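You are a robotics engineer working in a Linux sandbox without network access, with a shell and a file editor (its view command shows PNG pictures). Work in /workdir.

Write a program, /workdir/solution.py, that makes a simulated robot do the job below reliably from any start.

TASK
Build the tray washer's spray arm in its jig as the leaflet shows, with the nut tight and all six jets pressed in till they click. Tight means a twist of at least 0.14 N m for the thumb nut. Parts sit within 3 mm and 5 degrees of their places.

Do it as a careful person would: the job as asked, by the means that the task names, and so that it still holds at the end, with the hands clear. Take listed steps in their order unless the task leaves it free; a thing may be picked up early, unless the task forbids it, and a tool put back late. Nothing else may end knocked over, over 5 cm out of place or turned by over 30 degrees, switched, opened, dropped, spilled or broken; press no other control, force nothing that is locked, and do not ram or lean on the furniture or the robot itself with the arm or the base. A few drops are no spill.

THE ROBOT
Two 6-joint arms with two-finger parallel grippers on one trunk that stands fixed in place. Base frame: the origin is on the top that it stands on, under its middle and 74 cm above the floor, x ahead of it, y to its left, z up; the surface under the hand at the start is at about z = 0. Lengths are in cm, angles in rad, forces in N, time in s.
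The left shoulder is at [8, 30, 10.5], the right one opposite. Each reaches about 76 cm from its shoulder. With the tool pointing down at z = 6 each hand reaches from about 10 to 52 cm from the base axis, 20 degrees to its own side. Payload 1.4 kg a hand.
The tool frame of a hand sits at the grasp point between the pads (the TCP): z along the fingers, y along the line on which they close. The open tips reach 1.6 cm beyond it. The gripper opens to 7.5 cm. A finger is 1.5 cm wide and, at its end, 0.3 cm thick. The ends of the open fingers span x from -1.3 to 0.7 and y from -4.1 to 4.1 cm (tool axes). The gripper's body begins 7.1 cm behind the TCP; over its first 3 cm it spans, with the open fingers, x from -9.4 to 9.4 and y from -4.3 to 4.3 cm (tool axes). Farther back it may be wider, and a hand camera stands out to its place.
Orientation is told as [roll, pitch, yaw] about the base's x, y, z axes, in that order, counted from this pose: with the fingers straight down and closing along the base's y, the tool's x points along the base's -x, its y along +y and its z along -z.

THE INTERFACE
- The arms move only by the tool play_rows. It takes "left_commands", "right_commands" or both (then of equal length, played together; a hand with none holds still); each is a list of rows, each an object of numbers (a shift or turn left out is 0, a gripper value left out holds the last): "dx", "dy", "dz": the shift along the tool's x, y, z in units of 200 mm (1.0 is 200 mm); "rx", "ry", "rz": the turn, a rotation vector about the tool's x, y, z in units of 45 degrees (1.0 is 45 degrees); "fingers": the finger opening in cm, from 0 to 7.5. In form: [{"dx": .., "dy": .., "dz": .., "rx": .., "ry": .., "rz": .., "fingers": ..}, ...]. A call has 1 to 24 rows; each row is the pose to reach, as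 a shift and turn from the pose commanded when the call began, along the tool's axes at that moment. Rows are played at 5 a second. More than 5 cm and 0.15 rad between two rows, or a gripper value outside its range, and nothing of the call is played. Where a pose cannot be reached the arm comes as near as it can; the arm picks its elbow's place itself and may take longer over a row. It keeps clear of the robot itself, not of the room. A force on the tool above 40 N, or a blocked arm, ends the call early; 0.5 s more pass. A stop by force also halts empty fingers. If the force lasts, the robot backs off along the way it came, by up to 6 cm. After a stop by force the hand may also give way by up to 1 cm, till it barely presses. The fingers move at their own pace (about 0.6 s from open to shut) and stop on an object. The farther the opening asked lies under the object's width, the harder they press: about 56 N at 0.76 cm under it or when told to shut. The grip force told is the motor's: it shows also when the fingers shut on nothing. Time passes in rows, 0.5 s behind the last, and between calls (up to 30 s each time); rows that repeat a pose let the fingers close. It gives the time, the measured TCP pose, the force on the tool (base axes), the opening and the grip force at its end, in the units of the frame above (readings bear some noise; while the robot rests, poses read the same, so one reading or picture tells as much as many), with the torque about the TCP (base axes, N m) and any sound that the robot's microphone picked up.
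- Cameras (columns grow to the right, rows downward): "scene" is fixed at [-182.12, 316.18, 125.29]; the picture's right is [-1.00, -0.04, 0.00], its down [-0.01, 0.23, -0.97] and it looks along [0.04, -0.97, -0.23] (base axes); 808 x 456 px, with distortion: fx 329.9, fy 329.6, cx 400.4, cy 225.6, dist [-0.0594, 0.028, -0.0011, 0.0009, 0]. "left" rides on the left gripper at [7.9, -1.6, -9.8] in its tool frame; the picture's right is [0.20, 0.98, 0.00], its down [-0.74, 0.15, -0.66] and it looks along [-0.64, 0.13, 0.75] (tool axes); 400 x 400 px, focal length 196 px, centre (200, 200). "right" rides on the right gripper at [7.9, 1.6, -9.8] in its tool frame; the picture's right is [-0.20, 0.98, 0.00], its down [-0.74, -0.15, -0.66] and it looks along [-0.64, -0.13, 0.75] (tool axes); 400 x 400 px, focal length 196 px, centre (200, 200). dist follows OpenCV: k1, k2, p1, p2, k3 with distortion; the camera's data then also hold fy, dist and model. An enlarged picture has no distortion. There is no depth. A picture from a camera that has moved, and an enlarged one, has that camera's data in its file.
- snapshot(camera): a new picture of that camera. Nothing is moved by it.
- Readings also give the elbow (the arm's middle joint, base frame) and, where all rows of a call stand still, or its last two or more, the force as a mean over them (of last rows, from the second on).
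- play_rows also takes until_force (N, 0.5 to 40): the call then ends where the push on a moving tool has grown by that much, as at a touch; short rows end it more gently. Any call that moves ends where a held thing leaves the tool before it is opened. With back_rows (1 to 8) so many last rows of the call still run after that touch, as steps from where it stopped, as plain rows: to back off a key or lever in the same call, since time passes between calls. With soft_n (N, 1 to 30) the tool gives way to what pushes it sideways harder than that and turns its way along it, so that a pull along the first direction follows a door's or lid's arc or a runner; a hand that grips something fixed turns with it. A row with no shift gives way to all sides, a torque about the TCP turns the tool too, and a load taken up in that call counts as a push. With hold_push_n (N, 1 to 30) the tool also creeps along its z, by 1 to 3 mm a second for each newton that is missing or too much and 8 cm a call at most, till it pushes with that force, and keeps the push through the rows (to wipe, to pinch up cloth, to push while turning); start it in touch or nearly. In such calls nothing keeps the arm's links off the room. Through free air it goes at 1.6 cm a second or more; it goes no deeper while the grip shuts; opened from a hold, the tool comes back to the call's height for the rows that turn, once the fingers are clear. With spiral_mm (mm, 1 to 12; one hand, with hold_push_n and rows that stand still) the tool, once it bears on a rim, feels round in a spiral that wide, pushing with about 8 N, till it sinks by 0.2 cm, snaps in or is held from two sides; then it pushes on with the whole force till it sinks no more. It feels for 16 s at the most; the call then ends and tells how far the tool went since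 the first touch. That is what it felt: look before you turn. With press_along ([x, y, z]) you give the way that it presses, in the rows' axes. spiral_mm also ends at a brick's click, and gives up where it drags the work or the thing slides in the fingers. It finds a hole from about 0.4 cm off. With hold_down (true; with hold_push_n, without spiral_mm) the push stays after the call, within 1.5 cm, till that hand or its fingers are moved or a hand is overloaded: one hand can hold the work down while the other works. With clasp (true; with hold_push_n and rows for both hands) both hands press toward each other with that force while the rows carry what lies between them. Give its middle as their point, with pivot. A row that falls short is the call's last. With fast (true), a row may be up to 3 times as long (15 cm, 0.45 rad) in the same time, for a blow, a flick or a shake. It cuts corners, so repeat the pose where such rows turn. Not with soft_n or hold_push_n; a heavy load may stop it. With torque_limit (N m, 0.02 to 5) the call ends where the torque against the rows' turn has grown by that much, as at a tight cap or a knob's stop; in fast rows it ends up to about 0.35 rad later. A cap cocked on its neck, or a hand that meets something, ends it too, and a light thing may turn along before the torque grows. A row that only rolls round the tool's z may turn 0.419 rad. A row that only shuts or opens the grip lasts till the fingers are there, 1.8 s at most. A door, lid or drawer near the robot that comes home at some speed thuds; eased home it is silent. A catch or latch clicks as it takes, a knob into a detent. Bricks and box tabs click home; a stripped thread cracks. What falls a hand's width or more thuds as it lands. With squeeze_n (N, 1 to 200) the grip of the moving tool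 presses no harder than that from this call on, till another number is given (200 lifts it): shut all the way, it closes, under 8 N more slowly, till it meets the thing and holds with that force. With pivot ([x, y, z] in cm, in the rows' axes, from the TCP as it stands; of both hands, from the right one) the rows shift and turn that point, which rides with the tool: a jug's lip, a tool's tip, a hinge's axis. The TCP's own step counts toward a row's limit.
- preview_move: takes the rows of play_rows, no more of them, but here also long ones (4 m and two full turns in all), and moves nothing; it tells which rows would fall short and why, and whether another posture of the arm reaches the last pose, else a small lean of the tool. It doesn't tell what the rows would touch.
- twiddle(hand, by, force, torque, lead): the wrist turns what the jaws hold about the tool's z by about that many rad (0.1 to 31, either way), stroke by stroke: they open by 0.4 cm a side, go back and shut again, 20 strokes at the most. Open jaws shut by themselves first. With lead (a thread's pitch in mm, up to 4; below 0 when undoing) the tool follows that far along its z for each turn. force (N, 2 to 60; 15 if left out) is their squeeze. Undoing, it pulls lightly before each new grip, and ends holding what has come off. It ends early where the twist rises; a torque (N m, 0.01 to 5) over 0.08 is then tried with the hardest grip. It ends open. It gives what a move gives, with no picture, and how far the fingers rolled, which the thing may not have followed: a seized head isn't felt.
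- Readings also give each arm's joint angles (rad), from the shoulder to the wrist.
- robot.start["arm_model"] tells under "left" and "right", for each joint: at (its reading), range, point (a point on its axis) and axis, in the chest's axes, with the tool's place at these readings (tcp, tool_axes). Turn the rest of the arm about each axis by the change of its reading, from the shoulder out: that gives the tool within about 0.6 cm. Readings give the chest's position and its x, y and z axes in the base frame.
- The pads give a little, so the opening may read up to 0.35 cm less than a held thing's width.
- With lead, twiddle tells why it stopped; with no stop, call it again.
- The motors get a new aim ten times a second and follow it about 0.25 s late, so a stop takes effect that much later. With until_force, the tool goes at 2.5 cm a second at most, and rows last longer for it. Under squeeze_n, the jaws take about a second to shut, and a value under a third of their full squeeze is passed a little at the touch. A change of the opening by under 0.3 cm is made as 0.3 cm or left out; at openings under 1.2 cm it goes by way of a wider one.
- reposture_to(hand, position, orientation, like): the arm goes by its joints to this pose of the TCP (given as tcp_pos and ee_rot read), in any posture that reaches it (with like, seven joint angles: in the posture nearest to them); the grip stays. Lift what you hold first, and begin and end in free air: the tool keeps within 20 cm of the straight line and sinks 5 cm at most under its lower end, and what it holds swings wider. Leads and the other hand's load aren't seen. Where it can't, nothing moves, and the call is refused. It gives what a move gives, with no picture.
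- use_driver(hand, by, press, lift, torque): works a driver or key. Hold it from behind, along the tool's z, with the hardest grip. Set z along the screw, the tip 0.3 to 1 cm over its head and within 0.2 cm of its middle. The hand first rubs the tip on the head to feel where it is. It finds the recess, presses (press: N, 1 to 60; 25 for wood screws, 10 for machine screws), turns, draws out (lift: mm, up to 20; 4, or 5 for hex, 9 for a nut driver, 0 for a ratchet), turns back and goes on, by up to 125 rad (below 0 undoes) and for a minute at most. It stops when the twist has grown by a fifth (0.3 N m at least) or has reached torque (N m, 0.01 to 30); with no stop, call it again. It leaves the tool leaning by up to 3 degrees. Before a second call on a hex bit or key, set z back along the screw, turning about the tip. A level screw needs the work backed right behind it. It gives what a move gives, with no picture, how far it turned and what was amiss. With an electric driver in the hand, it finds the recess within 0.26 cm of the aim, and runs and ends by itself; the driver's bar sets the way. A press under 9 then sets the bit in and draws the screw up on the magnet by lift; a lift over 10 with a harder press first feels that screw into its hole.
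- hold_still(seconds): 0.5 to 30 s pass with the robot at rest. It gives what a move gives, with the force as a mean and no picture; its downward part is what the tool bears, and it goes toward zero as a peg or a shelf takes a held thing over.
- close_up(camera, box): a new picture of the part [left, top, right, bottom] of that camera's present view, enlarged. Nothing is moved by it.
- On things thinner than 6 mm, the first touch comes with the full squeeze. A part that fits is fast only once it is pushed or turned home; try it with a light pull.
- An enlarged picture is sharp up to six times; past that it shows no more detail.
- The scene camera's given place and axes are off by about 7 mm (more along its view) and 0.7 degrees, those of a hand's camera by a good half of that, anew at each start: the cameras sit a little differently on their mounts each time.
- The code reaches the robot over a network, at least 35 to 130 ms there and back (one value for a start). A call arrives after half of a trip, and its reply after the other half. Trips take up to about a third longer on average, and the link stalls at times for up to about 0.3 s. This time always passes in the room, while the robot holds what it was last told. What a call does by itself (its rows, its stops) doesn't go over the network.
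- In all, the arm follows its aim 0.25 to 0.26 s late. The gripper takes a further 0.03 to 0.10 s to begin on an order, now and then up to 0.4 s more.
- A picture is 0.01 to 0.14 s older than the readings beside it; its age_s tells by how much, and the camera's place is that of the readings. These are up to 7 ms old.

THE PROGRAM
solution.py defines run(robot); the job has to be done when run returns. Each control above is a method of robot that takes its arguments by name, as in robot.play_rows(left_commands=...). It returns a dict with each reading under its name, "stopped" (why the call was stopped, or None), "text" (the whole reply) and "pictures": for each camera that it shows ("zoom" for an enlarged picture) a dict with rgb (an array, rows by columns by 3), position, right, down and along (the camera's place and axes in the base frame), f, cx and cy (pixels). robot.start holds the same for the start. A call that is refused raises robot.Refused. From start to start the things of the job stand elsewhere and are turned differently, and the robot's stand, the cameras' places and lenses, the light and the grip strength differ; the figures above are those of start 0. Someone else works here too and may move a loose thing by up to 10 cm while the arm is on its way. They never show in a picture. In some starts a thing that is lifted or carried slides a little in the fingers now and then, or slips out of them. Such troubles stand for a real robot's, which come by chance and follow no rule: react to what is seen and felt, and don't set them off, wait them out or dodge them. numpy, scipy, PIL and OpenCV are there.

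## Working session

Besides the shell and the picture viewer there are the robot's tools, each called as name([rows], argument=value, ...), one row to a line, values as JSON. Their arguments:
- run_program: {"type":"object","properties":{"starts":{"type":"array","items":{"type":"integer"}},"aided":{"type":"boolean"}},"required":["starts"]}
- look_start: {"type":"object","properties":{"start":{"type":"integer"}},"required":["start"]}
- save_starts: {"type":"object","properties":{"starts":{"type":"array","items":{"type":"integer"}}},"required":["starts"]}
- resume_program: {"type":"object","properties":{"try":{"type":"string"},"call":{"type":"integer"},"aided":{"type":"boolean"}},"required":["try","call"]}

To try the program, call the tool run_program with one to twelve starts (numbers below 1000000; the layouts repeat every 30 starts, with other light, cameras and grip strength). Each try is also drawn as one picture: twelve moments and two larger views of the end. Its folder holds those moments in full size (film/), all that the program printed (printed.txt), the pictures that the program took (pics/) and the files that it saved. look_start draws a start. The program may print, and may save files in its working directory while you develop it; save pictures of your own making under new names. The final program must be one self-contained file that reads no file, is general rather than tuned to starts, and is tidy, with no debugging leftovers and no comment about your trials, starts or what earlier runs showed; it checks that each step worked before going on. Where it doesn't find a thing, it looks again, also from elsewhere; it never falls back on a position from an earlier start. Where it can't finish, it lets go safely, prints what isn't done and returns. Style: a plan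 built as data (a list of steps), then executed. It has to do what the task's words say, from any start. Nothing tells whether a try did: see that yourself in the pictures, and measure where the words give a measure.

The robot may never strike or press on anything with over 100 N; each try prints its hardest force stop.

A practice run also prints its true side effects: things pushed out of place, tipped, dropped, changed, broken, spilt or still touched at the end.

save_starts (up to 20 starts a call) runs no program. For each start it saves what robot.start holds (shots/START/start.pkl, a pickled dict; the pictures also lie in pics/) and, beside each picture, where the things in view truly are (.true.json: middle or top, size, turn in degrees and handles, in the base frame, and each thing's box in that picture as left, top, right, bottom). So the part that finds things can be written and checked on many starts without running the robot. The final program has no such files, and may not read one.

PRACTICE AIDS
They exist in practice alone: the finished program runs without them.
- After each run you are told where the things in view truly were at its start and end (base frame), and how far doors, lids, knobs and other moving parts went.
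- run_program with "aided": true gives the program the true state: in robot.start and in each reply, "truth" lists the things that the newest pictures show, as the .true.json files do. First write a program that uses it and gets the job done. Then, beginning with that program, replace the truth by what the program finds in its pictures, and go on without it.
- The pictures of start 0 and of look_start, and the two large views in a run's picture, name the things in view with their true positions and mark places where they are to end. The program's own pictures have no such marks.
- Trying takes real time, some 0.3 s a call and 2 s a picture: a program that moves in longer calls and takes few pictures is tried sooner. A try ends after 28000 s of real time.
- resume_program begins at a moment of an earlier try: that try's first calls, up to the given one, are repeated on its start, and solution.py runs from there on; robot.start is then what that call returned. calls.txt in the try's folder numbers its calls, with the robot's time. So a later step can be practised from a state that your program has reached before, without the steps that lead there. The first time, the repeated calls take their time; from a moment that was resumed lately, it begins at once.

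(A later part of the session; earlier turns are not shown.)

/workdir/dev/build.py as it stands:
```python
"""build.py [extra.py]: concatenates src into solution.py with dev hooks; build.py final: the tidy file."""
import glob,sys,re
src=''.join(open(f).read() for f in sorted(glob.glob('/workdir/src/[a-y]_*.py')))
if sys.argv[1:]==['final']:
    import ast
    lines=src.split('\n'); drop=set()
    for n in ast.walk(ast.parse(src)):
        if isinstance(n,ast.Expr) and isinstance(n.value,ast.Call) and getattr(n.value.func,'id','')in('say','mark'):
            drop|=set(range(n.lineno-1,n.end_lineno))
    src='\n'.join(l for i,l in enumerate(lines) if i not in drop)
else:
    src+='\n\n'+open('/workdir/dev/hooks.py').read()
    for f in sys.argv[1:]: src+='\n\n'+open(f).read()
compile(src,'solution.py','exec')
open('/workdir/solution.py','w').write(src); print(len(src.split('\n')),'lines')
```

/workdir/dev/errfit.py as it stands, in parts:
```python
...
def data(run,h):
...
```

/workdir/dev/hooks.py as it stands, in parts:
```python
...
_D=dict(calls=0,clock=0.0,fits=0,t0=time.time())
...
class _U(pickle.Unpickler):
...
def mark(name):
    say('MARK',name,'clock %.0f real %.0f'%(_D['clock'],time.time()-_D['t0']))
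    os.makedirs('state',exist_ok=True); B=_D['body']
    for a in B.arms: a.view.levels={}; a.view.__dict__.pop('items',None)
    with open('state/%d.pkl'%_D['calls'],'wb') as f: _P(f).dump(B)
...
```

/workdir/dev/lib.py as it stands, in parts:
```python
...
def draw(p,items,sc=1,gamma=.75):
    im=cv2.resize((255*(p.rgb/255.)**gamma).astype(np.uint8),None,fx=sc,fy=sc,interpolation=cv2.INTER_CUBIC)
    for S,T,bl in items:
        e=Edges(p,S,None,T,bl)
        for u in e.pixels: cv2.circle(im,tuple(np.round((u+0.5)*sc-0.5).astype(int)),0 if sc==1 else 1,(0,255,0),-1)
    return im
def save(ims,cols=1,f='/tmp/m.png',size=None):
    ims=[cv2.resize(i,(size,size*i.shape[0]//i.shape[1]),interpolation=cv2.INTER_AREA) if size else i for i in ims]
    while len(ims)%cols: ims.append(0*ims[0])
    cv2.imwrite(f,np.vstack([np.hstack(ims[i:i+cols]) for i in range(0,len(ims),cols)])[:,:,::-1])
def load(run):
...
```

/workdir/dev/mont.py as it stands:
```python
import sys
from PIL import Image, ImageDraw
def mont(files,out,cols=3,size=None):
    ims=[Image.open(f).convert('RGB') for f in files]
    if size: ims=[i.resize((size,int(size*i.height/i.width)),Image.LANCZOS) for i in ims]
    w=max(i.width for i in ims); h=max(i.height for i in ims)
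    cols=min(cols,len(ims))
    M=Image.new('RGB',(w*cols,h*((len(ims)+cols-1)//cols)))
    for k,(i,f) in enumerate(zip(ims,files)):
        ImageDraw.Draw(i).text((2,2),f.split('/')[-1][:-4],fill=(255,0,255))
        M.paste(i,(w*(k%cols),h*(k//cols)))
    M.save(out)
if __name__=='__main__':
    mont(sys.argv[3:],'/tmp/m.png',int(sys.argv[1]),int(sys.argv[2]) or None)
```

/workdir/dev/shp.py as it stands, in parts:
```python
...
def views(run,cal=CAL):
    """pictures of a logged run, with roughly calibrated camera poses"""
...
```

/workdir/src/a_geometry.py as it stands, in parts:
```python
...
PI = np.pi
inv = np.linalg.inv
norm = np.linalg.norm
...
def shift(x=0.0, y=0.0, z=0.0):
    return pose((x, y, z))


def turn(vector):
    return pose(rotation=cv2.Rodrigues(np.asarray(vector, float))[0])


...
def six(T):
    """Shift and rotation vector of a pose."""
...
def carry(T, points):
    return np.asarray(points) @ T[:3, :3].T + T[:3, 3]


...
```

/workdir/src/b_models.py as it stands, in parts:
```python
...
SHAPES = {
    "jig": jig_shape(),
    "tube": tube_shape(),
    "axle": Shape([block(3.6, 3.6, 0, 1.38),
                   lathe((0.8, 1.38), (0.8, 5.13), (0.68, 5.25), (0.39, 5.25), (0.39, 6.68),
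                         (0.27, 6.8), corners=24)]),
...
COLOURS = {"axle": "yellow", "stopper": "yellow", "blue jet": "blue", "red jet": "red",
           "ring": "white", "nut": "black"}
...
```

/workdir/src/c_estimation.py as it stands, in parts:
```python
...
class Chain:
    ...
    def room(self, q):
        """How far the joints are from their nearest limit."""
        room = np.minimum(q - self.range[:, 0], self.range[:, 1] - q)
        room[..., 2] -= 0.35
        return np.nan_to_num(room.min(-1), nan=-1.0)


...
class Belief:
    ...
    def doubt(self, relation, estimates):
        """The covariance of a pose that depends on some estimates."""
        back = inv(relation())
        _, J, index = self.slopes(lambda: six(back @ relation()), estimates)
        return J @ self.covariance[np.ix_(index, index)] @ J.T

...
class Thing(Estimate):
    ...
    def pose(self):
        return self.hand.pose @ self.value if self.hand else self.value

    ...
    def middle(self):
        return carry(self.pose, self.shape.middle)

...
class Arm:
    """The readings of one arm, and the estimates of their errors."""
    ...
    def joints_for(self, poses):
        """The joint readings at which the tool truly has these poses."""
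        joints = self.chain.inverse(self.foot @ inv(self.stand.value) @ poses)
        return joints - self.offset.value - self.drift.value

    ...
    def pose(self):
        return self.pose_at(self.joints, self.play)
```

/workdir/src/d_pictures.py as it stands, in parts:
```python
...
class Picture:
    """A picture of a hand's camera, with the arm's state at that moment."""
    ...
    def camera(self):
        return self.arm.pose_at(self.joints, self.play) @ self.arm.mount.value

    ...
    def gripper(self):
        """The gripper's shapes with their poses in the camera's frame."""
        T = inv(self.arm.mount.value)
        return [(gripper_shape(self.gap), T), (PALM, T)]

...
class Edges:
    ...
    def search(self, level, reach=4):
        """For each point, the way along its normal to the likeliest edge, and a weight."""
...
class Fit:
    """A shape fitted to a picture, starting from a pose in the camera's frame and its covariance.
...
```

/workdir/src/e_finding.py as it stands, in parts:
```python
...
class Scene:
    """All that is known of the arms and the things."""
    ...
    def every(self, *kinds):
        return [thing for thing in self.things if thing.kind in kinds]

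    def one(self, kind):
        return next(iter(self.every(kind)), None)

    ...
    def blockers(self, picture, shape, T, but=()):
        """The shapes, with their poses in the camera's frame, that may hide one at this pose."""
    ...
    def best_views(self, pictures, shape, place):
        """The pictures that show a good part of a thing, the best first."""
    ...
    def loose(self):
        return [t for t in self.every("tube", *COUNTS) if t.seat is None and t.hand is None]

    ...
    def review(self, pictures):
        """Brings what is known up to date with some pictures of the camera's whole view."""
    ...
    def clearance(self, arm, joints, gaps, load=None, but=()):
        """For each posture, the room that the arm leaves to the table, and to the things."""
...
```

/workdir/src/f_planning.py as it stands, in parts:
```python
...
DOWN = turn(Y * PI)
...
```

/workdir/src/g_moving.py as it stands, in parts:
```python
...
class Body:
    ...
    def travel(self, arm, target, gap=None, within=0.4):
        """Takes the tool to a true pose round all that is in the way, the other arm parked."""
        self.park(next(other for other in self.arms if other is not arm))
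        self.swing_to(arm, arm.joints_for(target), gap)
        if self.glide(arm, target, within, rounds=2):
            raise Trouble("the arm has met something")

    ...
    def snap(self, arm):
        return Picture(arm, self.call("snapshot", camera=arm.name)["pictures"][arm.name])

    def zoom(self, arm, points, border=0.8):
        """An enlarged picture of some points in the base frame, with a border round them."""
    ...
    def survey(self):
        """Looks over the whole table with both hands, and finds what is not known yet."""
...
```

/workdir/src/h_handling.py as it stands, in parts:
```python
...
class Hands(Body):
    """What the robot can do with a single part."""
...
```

```bash
cd /workdir && cat runs/016_start0/log.txt | cut -c1-170 | awk '$1>=48'; grep -n -i -v '^$' runs/016_start0/replies.txt | grep -i -E 'sound|stopped|heard' | cut -c1-200
```

```text
56 # jig [np.float64(0.75), np.float64(0.33), np.float64(0.37)]
56 #   [1 1 1 1 1 1 1 1 1 1 1 1]
56 # tube [np.float64(0.91), np.float64(0.73), np.float64(0.66)]
56 #   [1 1 1 1 1 1]
56 # holder [np.float64(0.91), np.float64(0.78), np.float64(0.57)]
56 #   [1 1 1 1 1 1 1 1 1 1]
56 # leaflet [np.float64(1.0), np.float64(0.61), np.float64(0.56)]
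56 #   [1 1 1 1 1 1 1 1]
56 #    [('stopper', np.float64(0.91), 0), ('stopper', np.float64(0.3), 180), ('stopper', np.float64(0.52), 315), ('stopper', np.float64(0.09), 135)]
56 # yellow [ 36.4 -16.8   1. ] 1.0 stopper 0.91
56 #    [('axle', np.float64(0.74), 15), ('axle', np.float64(0.64), 75), ('stopper', np.float64(0.3), 75), ('stopper', np.float64(0.36), 180)]
56 # yellow [26.8 -0.8  1. ] 1.0 axle 0.74
56 #    [('stopper', np.float64(0.63), 315), ('stopper', np.float64(0.66), 135), ('stopper', np.float64(0.3), 90), ('stopper', np.float64(0.36), 270)]
56 # yellow [49.2 44.8  1. ] 0.99 stopper 0.66
56 #    [('ring', np.float64(0.81), 0)]
56 # white [ 18. -16.   1.] 0.46 ring 0.81
56 #    [('nut', np.float64(0.83), 0)]
56 # black [ 45.2 -27.2   1. ] 0.78 nut 0.83
56 #    [('blue jet', np.float64(0.82), 300), ('blue jet', np.float64(0.47), 135), ('blue jet', np.float64(0.37), 345), ('blue jet', np.float64(0.29), 90)]
56 # blue [34.4 38.8  1. ] 1.0 blue jet 0.82
56 #    [('blue jet', np.float64(0.82), 195), ('blue jet', np.float64(0.46), 30), ('blue jet', np.float64(0.35), 345), ('blue jet', np.float64(0.34), 240)]
56 # blue [34.8 45.2  1. ] 1.0 blue jet 0.82
56 #    [('blue jet', np.float64(0.83), 255), ('blue jet', np.float64(0.51), 75), ('blue jet', np.float64(0.49), 300), ('blue jet', np.float64(0.33), 120)]
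56 # blue [18.  43.6  1. ] 1.0 blue jet 0.83
56 #    [('blue jet', np.float64(0.88), 180), ('blue jet', np.float64(0.54), 0), ('blue jet', np.float64(0.36), 225), ('blue jet', np.float64(0.28), 45)]
56 # blue [38.  29.6  1. ] 1.0 blue jet 0.88
56 #    [('red jet', np.float64(0.73), 255), ('red jet', np.float64(0.21), 75), ('red jet', np.float64(0.29), 300), ('red jet', np.float64(0.39), 345)]
56 # red [16.  30.8  1. ] 1.0 red jet 0.73
56 #    [('red jet', np.float64(0.79), 75), ('red jet', np.float64(0.33), 240), ('red jet', np.float64(0.4), 120), ('red jet', np.float64(0.23), 285)]
56 # red [45.6 38.   1. ] 0.99 red jet 0.79
56 MARK surveyed clock 50 real 56
56 # route 2.20 0 2 [5.   3.37]
58    fit jig q 0.79 ev 1262/1589 strain 9.7 [ 0.2   0.04 -0.16  0.03  0.51 -0.36]
58    fit tube q 0.91 ev 421/461 strain 7.4 [ 0.06 -0.19  0.03 -0.13 -0.01  0.23]
59 #    [('axle', np.float64(0.54), 0), ('stopper', np.float64(0.21), 300), ('axle', np.float64(0.47), 75), ('stopper', np.float64(0.2), 255)]
59    fit axle q 0.54 ev 800/1481 strain 0.0 [ 0.01 -0.01 -0.03  0.05  0.01 -0.2 ]
59 # settle axle [-0.62  0.01 -0.03] 82.51
59 # plan axle [26.22 -2.12  2.78] take [np.float64(0.0), np.float64(0.06000000000000001)] home [np.float64(0.0), np.float64(0.0)] direct 0.00
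59 # route 2.20 0 2 [2.81 5.  ]
60 # route 3.00 0 2 [5.  1.3]
63    fit axle q 0.56 ev 988/1844 strain 26.9 [ 0.05  0.46 -0.04  1.67  0.82  0.48]
69    fit axle q 0.60 ev 1053/1724 strain 21.9 [-0.    0.14 -0.01  1.02  0.47  0.23]
72    fit axle q 0.61 ev 1008/1658 strain 14.9 [-0.01  0.11 -0.04  0.65  0.44  0.2 ]
72 # at grasp [ 0.07 -0.02 -0.02  0.01 -0.    0.  ]
73 # grip axle 1.48 1.60 [-0.07  0.    0.02 -0.    0.   -0.  ]
76    fit axle q 0.65 ev 858/1344 strain 13.7 [-0.06  0.16 -0.04  0.66  0.59  0.37]
76 # route 3.00 0 2 [1.43 1.18]
79    fit axle q 0.61 ev 797/1335 strain 12.9 [ 0.03 -0.02 -0.11  1.09  0.32 -0.08]
80    fit jig q 0.85 ev 777/951 strain 2.9 [ 0.07 -0.17 -0.06 -0.15 -0.01 -0.06]
83    fit axle q 0.70 ev 901/1207 strain 3.3 [ 0.02  0.   -0.01  0.02 -0.23  0.15]
83    fit jig q 0.83 ev 1882/2342 strain 4.3 [ 0.01 -0.09 -0.05 -0.02 -0.08 -0.04]
86    fit axle q 0.69 ev 895/1206 strain 3.4 [ 0.01  0.01  0.02 -0.02 -0.2   0.16]
86    fit jig q 0.81 ev 1511/2189 strain 27.4 [ 0.18 -0.2  -0.16 -0.05  0.04  0.09]
91 # aim [ 0.06 -0.02  0.08 -0.    0.   -0.  ] [0.06 0.06 0.08 0.   0.   0.  ]
91 MARK aimed clock 101 real 98
92 #  adv left 1.00 lead 0.13 [ 0.02 -0.06  0.    0.   -0.   -0.  ] [ 1.3 -1.1 -0.9]
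93 #  adv left 0.86 lead 0.29 [-0.04  0.03  0.   -0.   -0.   -0.  ] [-0.2 -1.5 -0.8]
94 #  adv left 0.62 lead 0.35 [-0.07  0.06  0.   -0.   -0.01 -0.  ] [ 0.9 -0.9 -1.5]
95 #  adv left 0.33 lead 0.36 [-0.08  0.06  0.   -0.   -0.01 -0.  ] [-0.4  0.2 -0.9]
96 #  adv left 0.16 lead 0.49 [-0.17  0.1   0.   -0.01 -0.01 -0.  ] [-0.7 -0.5 -1.2]
97 #  adv left -0.51 lead 0.42 [-0.26  0.17  0.   -0.01 -0.01 -0.  ] [-0.4 -1.3 -1.1]
98 LEFT -0.51
101    fit axle q 0.60 ev 922/1199 strain 22.0 [-0.    0.08  0.57  0.14 -1.29 -0.22]
101 seated [ 0.18  0.23 -0.15  0.03 -0.01 -0.  ]
101 MARK axle clock 110 real 107
101 # route 2.60 0 2 [0.17 5.  ]
102 # route 1.40 0 2 [5. 5.]
105 #    [('ring', np.float64(0.84), 0)]
105    fit ring q 0.84 ev 894/1117 strain 0.0 [-0.    0.    0.    0.    0.01  0.03]
105 # settle ring [ 0.93  0.02 -0.02] 54.83
105 # plan ring [ 17.76 -16.06   1.53] take [np.float64(0.06000000000000001), np.float64(0.0)] home [np.float64(1.1497684489807876), np.float64(1.4602565566238317)] direc
105 # route 1.40 0 2 [5. 5.]
106 # route 4.50 0 2 [5.   2.55]
110    fit ring q 0.81 ev 1028/1331 strain 18.4 [-0.22  0.22 -0.2   2.24  1.2   0.34]
112    fit ring q 0.80 ev 1057/1375 strain 5.4 [-0.03  0.04 -0.14  0.66  0.48  0.16]
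117    fit ring q 0.83 ev 1179/1459 strain 4.8 [ 0.07 -0.   -0.14 -0.09  0.25  0.21]
119 # at grasp [ 0.05  0.11  0.18 -0.    0.   -0.  ]
120 # grip ring 3.16 3.20 [-0.05 -0.   -0.18  0.   -0.   -0.  ]
122    fit ring q 0.87 ev 1099/1293 strain 10.0 [-0.02 -0.14 -0.14 -0.57 -0.05 -0.12]
122 # route 1.80 0 2 [3.6  1.21]
124    fit ring q 0.90 ev 1149/1277 strain 3.9 [ 0.04 -0.04 -0.05 -0.18 -0.16  0.03]
125    fit jig q 0.81 ev 1577/1889 strain 6.6 [ 0.03 -0.16 -0.05 -0.39  0.15 -0.04]
128    fit ring q 0.96 ev 429/446 strain 9.2 [-0.01  0.03  0.03  0.52 -0.61  0.01]
128    fit jig q 0.96 ev 1703/1714 strain 16.6 [ 0.09 -0.09 -0.14 -0.03 -0.    0.  ]
128    fit axle q 0.55 ev 821/1445 strain 5.2 [-0.08  0.17  0.04  0.27  0.27  0.44]
132    fit ring q 0.96 ev 441/464 strain 6.0 [-0.01  0.02  0.03  0.41 -0.3   0.05]
132    fit jig q 0.96 ev 1624/1856 strain 8.1 [ 0.09 -0.05 -0.12  0.07 -0.07  0.03]
132    fit axle q 0.55 ev 801/1447 strain 5.0 [-0.02  0.03  0.01  0.32  0.36 -0.1 ]
137 # aim [-0.15 -0.01 -0.31  0.   -0.01  0.  ] [0.04 0.06 0.06 0.01 0.   0.01]
137 MARK aimed clock 158 real 152
138 #  adv left 5.98 lead 0.29 [-0.08 -0.04  0.01  0.   -0.01  0.  ] [ 0.3 -1.3 14.6]
139 #  adv left 5.96 lead 0.57 [-0.08 -0.03  0.02  0.   -0.01 -0.  ] [-1.  -0.2 14.4]
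140 #  adv left 5.95 lead 0.86 [-0.07 -0.02  0.01  0.   -0.01 -0.  ] [ 0.2 -1.3 16.4]
141 #  adv left 5.92 lead 1.13 [-0.07 -0.02  0.01  0.   -0.01 -0.  ] [-0.9  0.9 17.1]
142 #  adv left 5.90 lead 1.41 [-0.07 -0.02  0.01  0.   -0.01 -0.  ] [-1.4  0.7 18.5]
143 #  adv left 5.88 lead 1.69 [-0.08 -0.02  0.02  0.   -0.01 -0.  ] [ 0.5  0.3 20.7]
144 LEFT 5.88
147    fit ring q 0.19 ev 227/1187 strain 5.9 [ 0.12 -0.18 -0.11 -1.88 -0.71 -0.06]
147 seated [ 0.   -0.11  5.94  0.01  0.   -0.  ]
147 MARK ring clock 167 real 160
147 # route 1.40 0 2 [5.   1.51]
150    fit jig q 0.72 ev 404/607 strain 5.6 [-0.17 -0.09  0.05 -0.29  0.05  0.01]
150    fit tube q 0.95 ev 779/840 strain 4.2 [-0.07 -0.02  0.13 -0.05  0.18 -0.07]
150 # plan tube [11.6   1.59  1.31] take [np.float64(0.0013984232113471518), np.float64(0.06000000000000001)] home [np.float64(0.0), np.float64(0.01332838973911891)] dire
150 # route 11.50 30 3 [1.45 0.71]
152    fit tube q 0.94 ev 633/690 strain 2.7 [-0.08 -0.19  0.07 -0.36  0.09 -0.1 ]
156    fit tube q 0.98 ev 714/734 strain 0.2 [ 0.01 -0.04  0.02 -0.1   0.02 -0.03]
159    fit tube q 0.98 ev 763/773 strain 1.0 [-0.01 -0.08 -0.01 -0.16 -0.01  0.01]
161 # at grasp [ 0.03  0.03  0.14 -0.    0.    0.  ]
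162 # grip tube 2.56 2.60 [-0.03 -0.   -0.14  0.   -0.   -0.  ]
164    fit tube q 0.98 ev 645/653 strain 1.5 [-0.02  0.05  0.02  0.09  0.69  0.09]
164 # route 101.30 149 2 [ 0.65 -0.41]
```

```bash
cd /workdir && cd runs/016_start0/fits && python ../../../dev/mont.py 4 400 0059.jpg 0063.jpg 0072.jpg 0076.jpg 0086.jpg 0101.jpg 0105.jpg 0110.jpg 0117.jpg 0122.jpg 0132.jpg 0147.jpg
```

```text
(no output)
```

View /tmp/m.png

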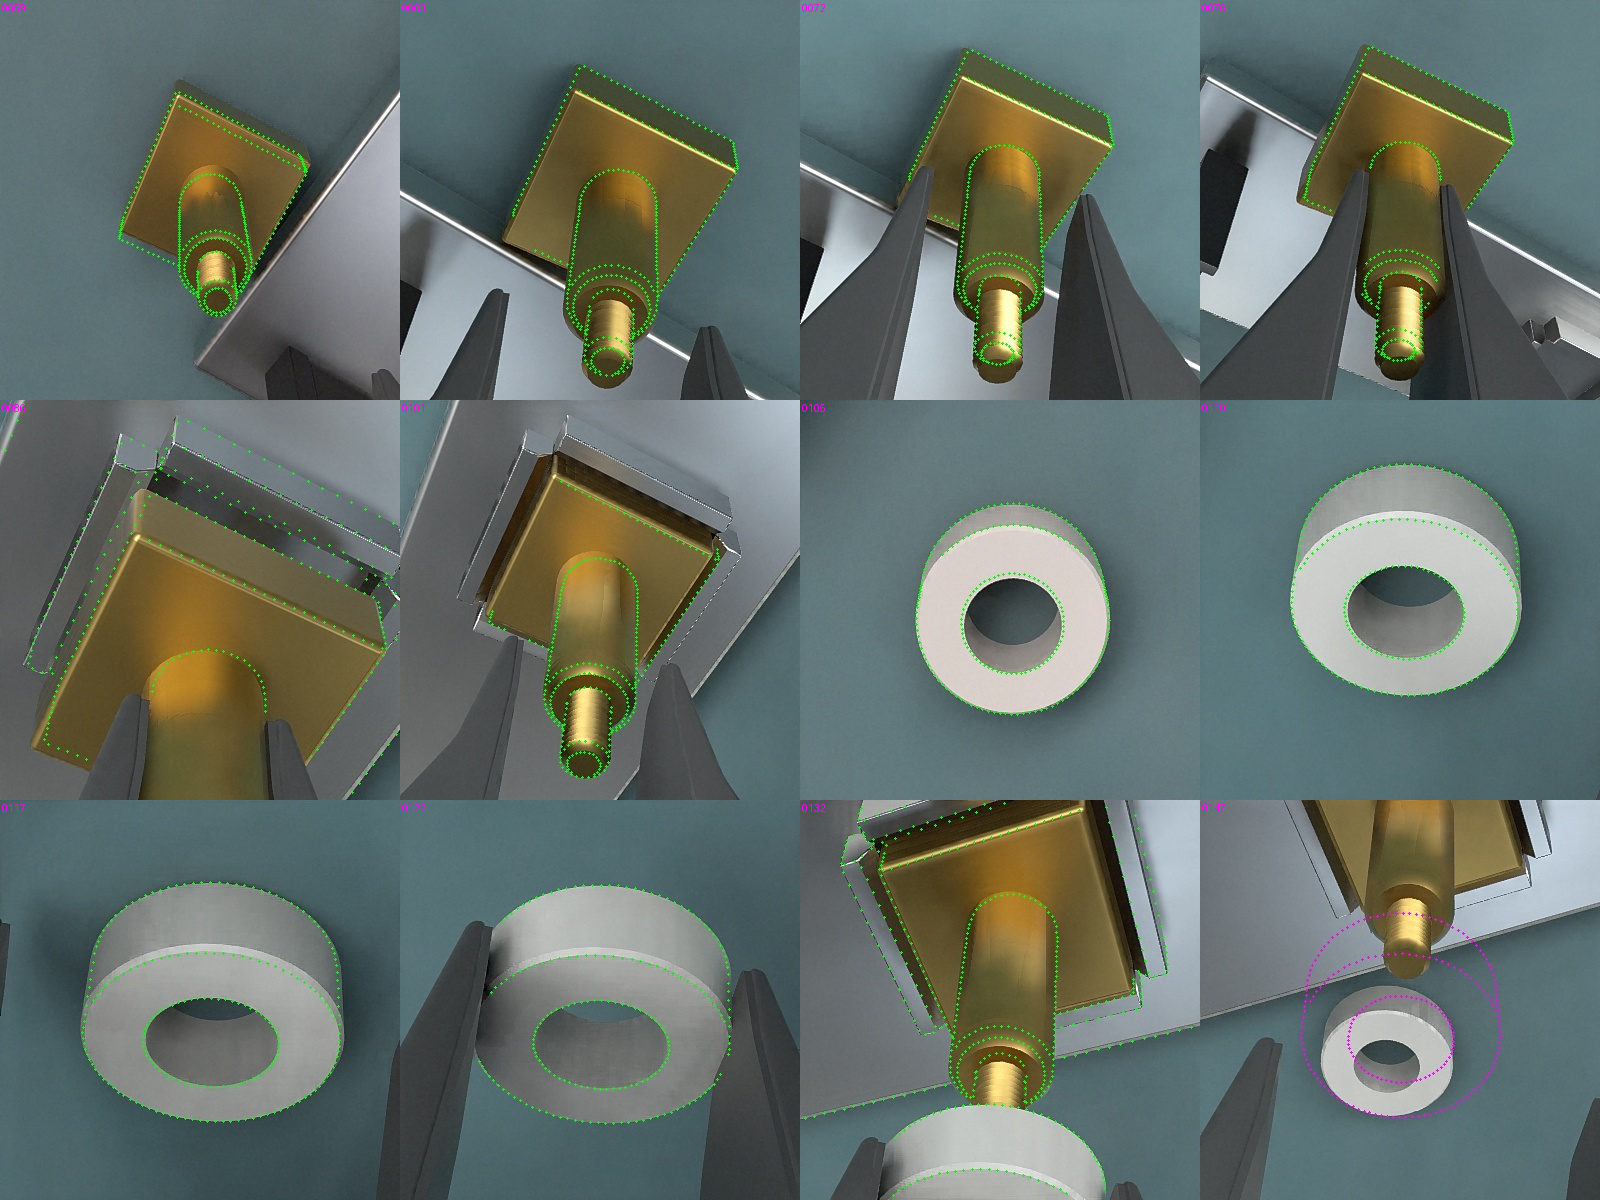

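```bash
cd /workdir && ls runs/016_start0/pics | sed -n '50,62p' | tr '\n' ' '; cat > dev/lib2.py <<'EOF'
exec(open('/workdir/dev/lib.py').read())
_s=say
exec(compile(open('/workdir/dev/hooks.py').read(),'hooks','exec'))
say=_s; Scene.fit=_fit; _D['robot']=None
_U.find_class=lambda s,m,n: globals()[n] if m.startswith('<') or m=='__main__' else pickle.Unpickler.find_class(s,m,n)
def state(run,call): return _U(open('/workdir/runs/%s/state/%d.pkl'%(run,call),'rb')).load()
EOF
cat runs/016_start0/pics/*059*json | head -c 700; sed -n '59p;105p' runs/016_start0/replies.txt | cut -c1-400
```

```text
055_right.png 057_right.json 057_right.png 060_right.json 060_right.png 062_right.json 062_right.png 064_right.json 064_right.png 067_right.json 067_right.png 068_zoom.json 068_zoom.png 59 close_up {'camera': 'right', 'box': [150, 73, 253, 176]} 3.88 times; it has an f, cx and cy of its own
105 close_up {'camera': 'right', 'box': [158, 92, 237, 171]} 5.06 times; it has an f, cx and cy of its owncat: 'runs/016_start0/pics/*059*json': No such file or directory
```

```bash
cd /workdir && ls runs/016_start0/pics | head -12 | tr '\n' ' '; cat runs/016_start0/pics/068_zoom.json | tr -d ' \n' | head -c 600; df -h /workdir | tail -1; cat >> dev/lib2.py <<'EOF'
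import re
def pictures(run,B,first=1):
    """call number -> Picture, rebuilt from replies.txt and pics/ (play state is tracked by fresh readings)"""
    d='/workdir/runs/%s/'%run; A={a.name:a for a in B.arms}; out={}
    files=sorted(f for f in glob.glob(d+'pics/*.png') if not os.path.basename(f).startswith('000'))
    play={h:0. for h in A}; j0={}; gap={}
    for l in open(d+'replies.txt'):
        n,c=l.split()[:2]
        if 'left_tcp_pos' in l:
            for h in A:
                q=eval(re.search(h+r'_joint angles: (\[.*?\])',l).group(1))[0]; play[h]=np.clip(play[h]-q+j0.get(h,q),-Arm.PLAY,Arm.PLAY); j0[h]=q
                gap[h]=float(re.search(h+r'_finger_gap: (\S+)',l).group(1))
        if c in('snapshot','close_up'):
            h=re.search(r"'camera': '(\w+)'",l).group(1); f=files.pop(0); J=json.load(open(f[:-3]+'json'))
            J['rgb']=cv2.imread(f)[:,:,::-1]; p=Picture(A[h],J); p.play=play[h]; p.gap=gap[h]; out[int(n)]=p
    return out
EOF
```

```text
000_left.json 000_left.png 000_right.json 000_right.png 000_scene.json 000_scene.png 004_zoom.json 004_zoom.png 008_zoom.json 008_zoom.png 009_left.json 009_left.png {"position":[23.96,2.72,20.01],"right":[0.8181,0.5625,-0.1197],"down":[0.4875,-0.5678,0.6633],"along":[0.3051,-0.601,-0.7388],"f":762.2,"cx":194.2,"cy":493.2,"age_s":0.134}/dev/vda        252G  2.1G   80G   3% /
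```

```bash
cd /workdir && cat > /tmp/t9.py <<'EOF'
exec(open('/workdir/dev/lib2.py').read())
B=state('016_start0',56); S=B.scene; P=pictures('016_start0',B)
for a in S.arms: print(a.name,np.degrees(a.offset.value),'stand',six(inv(a.foot)@a.stand.value)*[1,1,1,57,57,57],'mount',six(inv(a.told_mount)@a.mount.value)*[1,1,1,57,57,57])
print(six(S.one('jig').pose))
def free(p,th,sd=(.5,.5,.8,.06,.06,.1)):
    T=inv(p.camera)@th.pose; root=np.kron(np.eye(2),th.pose[:3,:3].T)*sd
    f=Fit(p,th.shape,COLOURS.get(th.kind),T,root@root.T,S.blockers(p,th.shape,T,[th])); W=p.camera@f.pose
    return f,W
for n,k in((105,'ring'),(110,'ring'),(112,'ring'),(117,'ring'),(59,'axle'),(63,'axle'),(69,'axle'),(72,'axle')):
    p=P[n]; f,W=free(p,S.one(k)); print(n,p.arm.name,k,'q %.2f'%f.quality,W[:3,3],W[:3,2],'cam',p.camera[:3,3],'sd',np.sqrt(np.diag(p.camera[:3,:3]@S.belief.doubt(lambda:p.camera,p.arm.estimates)[:3,:3]@p.camera[:3,:3].T)),p.joints)
for n,p in P.items():
    if p.f<200:
        for k in('jig','tube','holder'):
            if n<60 and S.best_views([p],SHAPES[k],S.one(k).pose):
                f,W=free(p,S.one(k),(.3,.3,.3,.01,.01,.01)); print(n,p.arm.name,k,'q %.2f ev %d'%(f.quality,f.evidence),(W-S.one(k).pose)[:3,3])
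EOF
python /tmp/t9.py
```

```text
left [ 0.76  1.36 -1.53  3.05  2.24 -1.03] stand [ 0.56 -0.26 -0.88 -0.06 -1.36 -0.01] mount [ 0.17 -0.08 -0.37  0.01 -0.25 -0.09]
right [ 0.28  0.93 -0.61 -6.85 -0.6   1.72] stand [-3.03 -0.92  0.08 -0.37 -0.81  0.01] mount [-0.18 -0.1  -0.55 -0.07 -0.04  0.18]
[32.28  8.78 -0.01 -0.   -0.    1.57]
105 right ring q 0.84 [ 17.74 -16.07   0.95] [-0.01  0.03  1.  ] cam [ 14.03 -10.46  18.13] sd [0.36 0.35 0.11] [ 0.48 -0.2   2.19  1.27  1.56  1.24]
110 left ring q 0.80 [ 17.52 -15.78   0.66] [ 0.01 -0.03  1.  ] cam [13.33 -6.51 13.95] sd [0.35 0.35 0.14] [1.31 0.78 0.94 1.15 1.52 0.06]
112 left ring q 0.80 [ 17.46 -15.82   0.56] [ 0.01 -0.02  1.  ] cam [13.21 -6.42 12.33] sd [0.35 0.35 0.14] [1.32 0.79 1.   1.11 1.52 0.06]
117 left ring q 0.83 [ 17.58 -15.92   0.48] [ 0.01 -0.    1.  ] cam [13.23 -6.61 10.61] sd [0.35 0.35 0.15] [1.32 0.81 1.04 1.06 1.52 0.06]
59 right axle q 0.54 [26.32 -2.24 -0.78] [-0.    0.03  1.  ] cam [21.96  3.83 20.22] sd [0.34 0.34 0.14] [0.73 0.35 1.5  1.41 1.57 1.49]
63 left axle q 0.63 [26.13 -1.74 -0.68] [0.05 0.01 1.  ] cam [18.85 -6.18 17.49] sd [0.34 0.34 0.13] [0.88 0.4  1.53 1.14 1.51 1.3 ]
69 left axle q 0.62 [26.16 -1.77 -0.64] [0.06 0.02 1.  ] cam [19.12 -6.44 15.14] sd [0.34 0.34 0.13] [0.88 0.43 1.57 1.09 1.51 1.31]
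72 left axle q 0.63 [26.07 -1.94 -0.31] [0.04 0.02 1.  ] cam [19.18 -6.37 13.64] sd [0.34 0.34 0.13] [0.88 0.45 1.61 1.04 1.51 1.3 ]
8 left jig q 0.75 ev 481 [-0.2  -0.15  0.06]
8 left holder q 0.99 ev 489 [-0.09 -0.25  0.1 ]
10 left jig q 0.81 ev 833 [-0.09 -0.09 -0.13]
10 left holder q 0.80 ev 453 [ 0.01  0.43 -0.27]
12 left jig q 0.77 ev 911 [-0.09 -0.02 -0.18]
12 left tube q 0.91 ev 625 [-0.15 -0.02  0.3 ]
12 left holder q 0.82 ev 247 [ 0.07  0.11 -0.02]
14 left jig q 0.77 ev 643 [-0.14  0.04 -0.15]
14 left tube q 0.94 ev 753 [-0.22  0.01  0.19]
16 left jig q 0.76 ev 819 [-0.21 -0.06 -0.19]
16 left tube q 0.91 ev 418 [-0.24  0.13  0.49]
18 left jig q 0.82 ev 1212 [-0.15 -0.1  -0.21]
20 left jig q 0.86 ev 683 [-0.08 -0.33 -0.21]
20 left holder q 0.97 ev 254 [ 0.09  0.03 -0.48]
22 left holder q 1.00 ev 265 [-0.05 -0.23  0.01]
26 left holder q 0.84 ev 255 [ 0.39 -0.19 -0.34]
28 left holder q 0.96 ev 576 [-0.03 -0.21  0.06]
38 right jig q 0.74 ev 476 [-0.21  0.05 -0.13]
40 right jig q 0.74 ev 534 [-0.14  0.02 -0.28]
40 right tube q 0.87 ev 614 [-0.09 -0.11  0.07]
42 right jig q 0.68 ev 385 [ 0.13  0.15 -0.29]
42 right tube q 0.95 ev 811 [-0.12 -0.19  0.07]
42 right holder q 0.94 ev 103 [ 0.05 -0.09 -0.22]
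44 right jig q 0.69 ev 733 [ 0.1   0.11 -0.14]
44 right tube q 0.94 ev 353 [ 0.09 -0.15  0.01]
44 right holder q 0.96 ev 128 [ 0.12 -0.13 -0.02]
46 right jig q 0.71 ev 952 [-0.27  0.11 -0.37]
58 right jig q 0.79 ev 1257 [ 0.1   0.   -0.26]
58 right tube q 0.94 ev 437 [ 0.1  -0.21 -0.02]
```

```bash
cd /workdir && python - <<'EOF'
import glob,json,collections,pickle
D=collections.defaultdict(collections.Counter)
for r in sorted(glob.glob('runs/01[12]_start*')):
    for n,kw,rep in pickle.load(open(r+'/log.pkl','rb')):
        for t in rep.get('truth',[]): D[t['name']][str(t.get('size'))]+=1; last=t
for k in D: print(k,D[k].most_common(6))
print(last)
EOF
```

```text
spray tube [('[36.0, 2.6, 2.6]', 795)]
end stopper [('[4.8, 2.6, 1.9]', 1080)]
thumb nut [('[3.0, 3.0, 1.6]', 556)]
blue jet [('[1.9, 1.9, 2.7]', 2056)]
red jet [('[2.2, 2.2, 3.6]', 1058)]
jet holder [('[15.2, 10.0, 2.4]', 775)]
leaflet [('[42.0, 19.3, 26.5]', 567)]
brass axle [('[3.6, 3.6, 6.8]', 589)]
bearing ring [('[3.4, 3.2, 1.2]', 565)]
{'name': 'jet holder', 'centre': [26.0, 49.5, 1.2], 'size': [15.2, 10.0, 2.4], 'yaw': -94.0, 'tilt': 0, 'foot_top_z': [0.0, 2.4]}
```

```bash
cd /workdir && cat > /tmp/t9.py <<'EOF'
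exec(open('/workdir/dev/lib2.py').read())
B=state('016_start0',56); S=B.scene; P=pictures('016_start0',B)
ims=[]
for n in (63,101):
    p=P[n]; th=S.one('axle')
    if n==101: th.value=S.one('jig').pose@shift(z=1.2)
    best=None; rng=np.random.default_rng(0)
    for k in range(40):
        W=shift(*rng.normal(0,.25,3))@th.pose@turn(Z*rng.normal(0,.15))
        T=inv(p.camera)@W; root=np.kron(np.eye(2),W[:3,:3].T)*(.2,.2,.2,.01,.01,.1)
        f=Fit(p,th.shape,'yellow',T,root@root.T,p.gripper())
        if best is None or f.quality>best.quality: best=f
    W=p.camera@best.pose; print(n,best.quality,W[:3,3],W[:3,2])
    ims.append(draw(p,[(th.shape,best.pose,p.gripper())],2))
save(ims,2)
EOF
python /tmp/t9.py
```

```text
63 0.6651064366029087 [26.   -1.93 -0.16] [0.01 0.01 1.  ]
101 0.6312832619394236 [32.29  8.56  1.07] [0.   0.01 1.  ]
```

View /tmp/m.png

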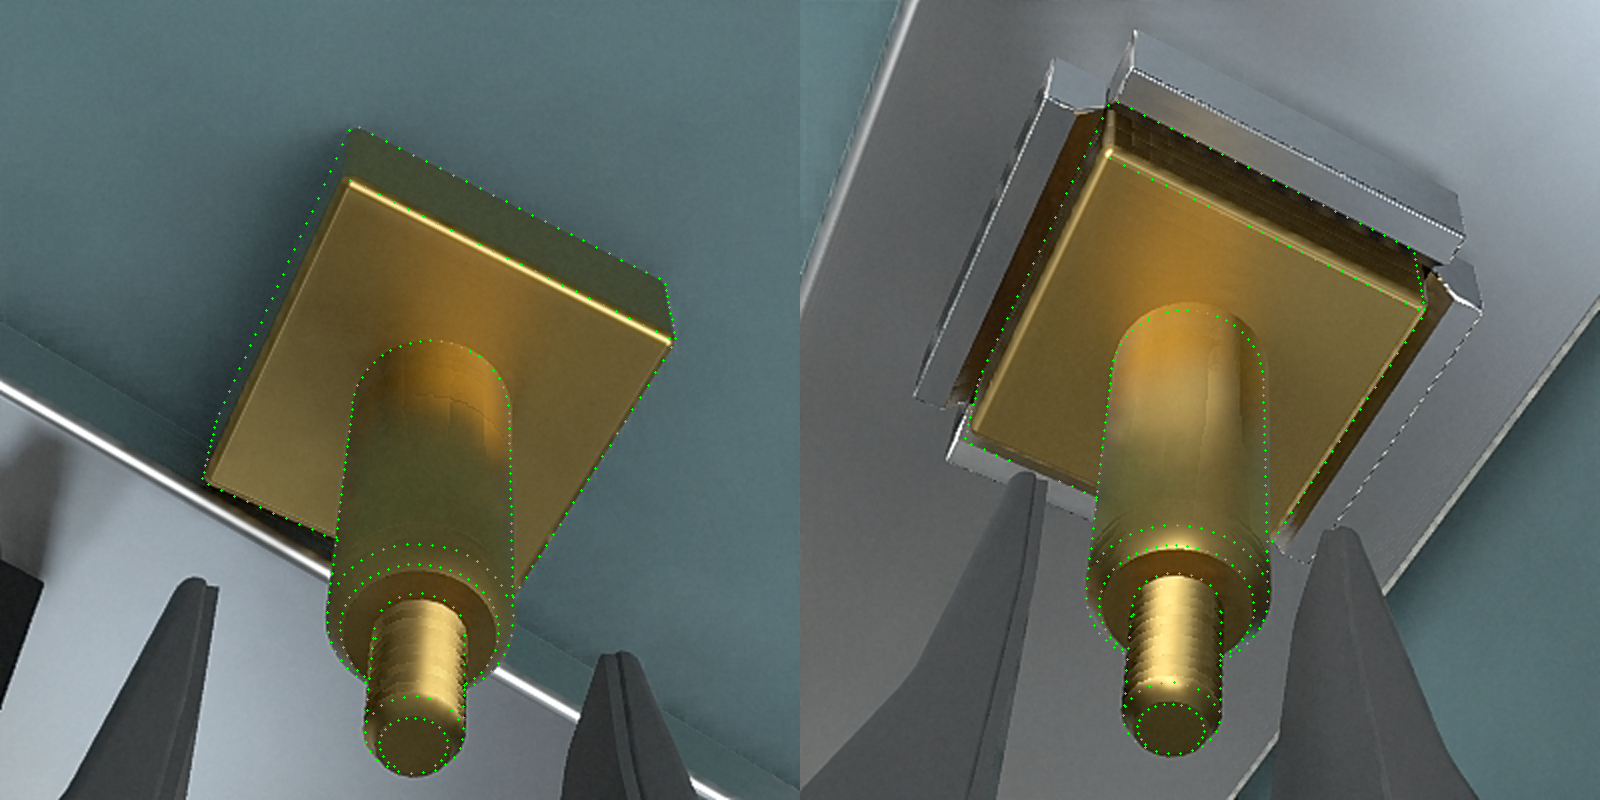

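```bash
cd /workdir && cat > /tmp/x3.py <<'EOF'
def run(robot):
    try:
        B=Hands(robot); B.survey(); mark('surveyed'); S=B.scene; rng=np.random.default_rng(1); D=[]
        for arm in B.arms:
          for th in S.loose()+S.every('jig'):
            if (th.middle[1]>0)!=(arm.side>0) and th.kind not in('jig','tube'): continue
            if 'jet' in th.kind and sum(d[0]==th.kind for d in D)>=9: continue
            for k in range(4 if th.kind not in ('jig',) else 3):
                at=th.middle if th.kind not in('jig','tube') else carry(th.pose,[(0,13.5,-13.5)[k],0,2.5]) if th.kind=='jig' else carry(th.pose,[(0,16,-16,8)[k]*arm.side,0,2.6])
                for _ in range(150):
                    T=pose(at)@turn(Z*rng.uniform(0,2*PI))@DOWN@turn(Y*rng.uniform(-.6,.6))@shift(-1,0,-rng.uniform(3,7))
                    q=arm.joints_for(T)
                    if arm.chain.room(q[None])[0]>.1 and np.min(S.clearance(arm,q[None],7.5))>1.5: break
                else: continue
                try: B.travel(arm,T,7.5,within=1)
                except Trouble as e: say(e); continue
                S.review([B.snap(arm)])
                p=B.zoom(arm,th.corners if th.kind not in('jig','tube') else at+3*np.r_[np.eye(3)[:2],-np.eye(3)[:2]],1.0)
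                D.append((th.kind,id(th),th.pose,p.camera,_D['calls']))
        mark('end'); pickle.dump(D,open('views.pkl','wb'))
    except Exception: print(traceback.format_exc()[-600:])
EOF
python dev/build.py /tmp/x3.py
```

```text
1820 lines
```

run_program(starts=[0,1,4,7])

```text
start 0: the program ran to its end; ended at 311 s after 236 calls; force stops 0; side effects: none; picture: runs/017_start0/film.png
truly, at the start (base frame, cm): spray tube middle [11.8, 1.8, 1.3], turned 87.0 degrees; end stopper middle [51.2, 44.3, 1.0], turned 132.0 degrees; end stopper middle [38.3, -16.0, 1.0], turned 174.0 degrees; thumb nut middle [44.9, -27.0, 0.8], turned 40.0 degrees; blue jet middle [38.9, 29.6, 1.0], turned -179.0 degrees; blue jet middle [35.2, 45.2, 1.0], turned -163.0 degrees; blue jet middle [34.9, 39.1, 1.0], turned -56.0 degrees; red jet middle [45.9, 37.0, 1.1], turned -100.0 degrees; jet holder middle [27.5, 40.0, 1.2], turned -90.0 degrees; leaflet middle [59.7, -0.3, 13.3], turned -91.0 degrees
truly, at the end (base frame, cm): brass axle middle [26.3, -1.5, 3.4], turned 7.0 degrees; bearing ring middle [18.1, -15.9, 0.6], turned -141.0 degrees; spray tube middle [11.8, 1.8, 1.3], turned 87.0 degrees; end stopper middle [51.2, 44.3, 1.0], turned 132.0 degrees; end stopper middle [38.3, -16.0, 1.0], turned 174.0 degrees; blue jet middle [38.9, 29.6, 1.0], turned -179.0 degrees; red jet middle [45.9, 37.0, 1.1], turned -100.0 degrees; jet holder middle [27.5, 40.0, 1.2], turned -90.0 degrees; leaflet middle [59.7, -0.3, 13.3], turned -91.0 degrees

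start 1: the program ran to its end; ended at 368 s after 238 calls; force stops 0; side effects: none; picture: runs/017_start1/film.png
truly, at the start (base frame, cm): brass axle middle [26.3, -36.0, 3.4], turned 103.0 degrees; spray tube middle [36.2, -17.4, 1.3], turned 90.0 degrees; end stopper middle [33.8, -43.6, 1.0], turned -4.0 degrees; blue jet middle [39.7, 14.4, 1.0], turned 19.0 degrees; jet holder middle [22.5, 15.0, 1.2], turned -90.0 degrees; leaflet middle [55.9, -10.0, 13.3], turned -93.0 degrees
truly, at the end (base frame, cm): brass axle middle [26.3, -36.0, 3.4], turned 103.0 degrees; bearing ring middle [17.6, -25.4, 0.6], turned -156.0 degrees; spray tube middle [36.2, -17.4, 1.3], turned 90.0 degrees; end stopper middle [17.7, -7.7, 1.0], turned 43.0 degrees; end stopper middle [33.8, -43.6, 1.0], turned -4.0 degrees; thumb nut middle [22.2, -59.4, 0.8], turned -93.0 degrees; blue jet middle [39.7, 14.4, 1.0], turned 19.0 degrees; red jet middle [41.9, 8.4, 1.1], turned -107.0 degrees; leaflet middle [55.9, -10.0, 13.3], turned -93.0 degrees; jet holder middle [22.5, 15.0, 1.2], turned -90.0 degrees

start 4: the program ran to its end; ended at 287 s after 216 calls; force stops 0; side effects: none; picture: runs/017_start4/film.png
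truly, at the start (base frame, cm): brass axle middle [41.1, -35.1, 3.4], turned -12.0 degrees; bearing ring middle [23.3, -58.9, 0.6], turned -128.0 degrees; spray tube middle [18.9, -50.1, 1.3], turned -1.0 degrees; end stopper middle [42.7, 7.6, 1.0], turned -24.0 degrees; end stopper middle [42.3, -20.7, 1.0], turned 114.0 degrees; blue jet middle [15.2, -4.3, 1.0], turned 46.0 degrees; blue jet middle [26.5, -7.2, 1.0], turned 27.0 degrees; blue jet middle [38.6, -7.9, 1.0], turned 11.0 degrees; blue jet middle [26.0, 9.9, 1.0], turned 76.0 degrees; red jet middle [14.5, -12.5, 1.1], turned -74.0 degrees; red jet middle [23.9, 25.1, 1.1], turned 15.0 degrees; leaflet middle [61.1, -15.7, 13.3], turned -95.0 degrees; jet holder middle [19.7, 9.6, 1.2], turned -90.0 degrees
truly, at the end (base frame, cm): brass axle middle [41.1, -35.1, 3.4], turned -12.0 degrees; bearing ring middle [23.3, -58.9, 0.6], turned -128.0 degrees; spray tube middle [18.9, -50.1, 1.3], turned -1.0 degrees; end stopper middle [42.7, 7.6, 1.0], turned -24.0 degrees; end stopper middle [42.3, -20.7, 1.0], turned 114.0 degrees; thumb nut middle [37.0, -62.2, 0.8], turned -171.0 degrees; blue jet middle [15.2, -4.3, 1.0], turned 46.0 degrees; blue jet middle [26.5, -7.2, 1.0], turned 27.0 degrees; blue jet middle [38.6, -7.9, 1.0], turned 11.0 degrees; blue jet middle [29.7, 15.1, 1.0], turned 105.0 degrees; red jet middle [14.5, -12.5, 1.1], turned -74.0 degrees; red jet middle [23.9, 25.1, 1.1], turned 15.0 degrees; leaflet middle [61.1, -15.7, 13.3], turned -95.0 degrees; jet holder middle [19.7, 9.6, 1.2], turned -90.0 degrees

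start 7: the program ran to its end; ended at 304 s after 241 calls; force stops 0; side effects: none; picture: runs/017_start7/film.png
truly, at the start (base frame, cm): bearing ring middle [40.4, -42.9, 0.6], turned -9.0 degrees; spray tube middle [21.7, -8.4, 1.3], turned -90.0 degrees; end stopper middle [10.2, -0.2, 1.0], turned 110.0 degrees; end stopper middle [48.6, -35.5, 1.0], turned 52.0 degrees; thumb nut middle [12.8, -19.3, 0.8], turned -100.0 degrees; blue jet middle [35.0, 37.1, 1.0], turned -170.0 degrees; blue jet middle [43.1, -6.0, 1.0], turned -147.0 degrees; blue jet middle [46.5, 20.4, 1.0], turned 148.0 degrees; blue jet middle [40.0, 7.1, 1.0], turned 171.0 degrees; red jet middle [38.0, 24.2, 1.1], turned 135.0 degrees; red jet middle [53.7, 19.0, 1.1], turned -141.0 degrees; jet holder middle [27.5, 25.0, 1.2], turned -90.0 degrees; leaflet middle [53.9, -8.5, 13.3], turned -88.0 degrees
truly, at the end (base frame, cm): brass axle middle [16.7, -40.4, 3.4], turned 91.0 degrees; bearing ring middle [40.4, -42.9, 0.6], turned -9.0 degrees; spray tube middle [21.7, -8.4, 1.3], turned -90.0 degrees; end stopper middle [10.2, -0.2, 1.0], turned 110.0 degrees; end stopper middle [48.6, -35.5, 1.0], turned 52.0 degrees; thumb nut middle [12.8, -19.3, 0.8], turned -100.0 degrees; blue jet middle [35.0, 37.1, 1.0], turned -170.0 degrees; blue jet middle [43.1, -6.0, 1.0], turned -147.0 degrees; blue jet middle [46.5, 20.4, 1.0], turned 148.0 degrees; blue jet middle [35.5, 12.9, 1.0], turned -44.0 degrees; red jet middle [38.0, 24.2, 1.1], turned 135.0 degrees; red jet middle [53.7, 19.0, 1.1], turned -141.0 degrees; leaflet middle [53.9, -8.5, 13.3], turned -88.0 degrees; jet holder middle [27.5, 25.0, 1.2], turned -90.0 degrees
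```

```bash
cd /workdir && cat > dev/data.py <<'EOF'
exec(open('/workdir/dev/lib2.py').read())
def dataset(runs=('017_start0','017_start1','017_start4','017_start7')):
    """[(kind, picture, thing, scene, run, call)] with the cameras as estimated at that time"""
    out=[]
    for r in runs:
        last=max(int(os.path.basename(f)[:-4]) for f in glob.glob('/workdir/runs/%s/state/*'%r))
        B=state(r,last); P=pictures(r,B)
        for kind,_,W,cam,n in pickle.load(open('/workdir/runs/%s/views.pkl'%r,'rb')):
            c=[t for t in B.scene.every(kind) if norm(t.pose[:3,3]-W[:3,3])<1.5]
            if c: P[n].cam=cam; c[0].shape=SHAPES[kind]; out.append((kind,P[n],c[0],B.scene,r,n,W))
    return out
EOF
cat > /tmp/t9.py <<'EOF'
exec(open('/workdir/dev/data.py').read())
D=dataset(); print(collections.Counter(d[0] for d in D))
ims=[]
for k in('nut','stopper','blue jet','red jet','tube'):
    c=[d for d in D if d[0]==k]; ims+=[draw(d[1],[]) for d in c[::len(c)//5][:5]]
save(ims,5,size=320)
EOF
python /tmp/t9.py
```

```text
Counter({'blue jet': 36, 'stopper': 32, 'red jet': 32, 'tube': 27, 'jig': 21, 'axle': 16, 'ring': 16, 'nut': 16})
```

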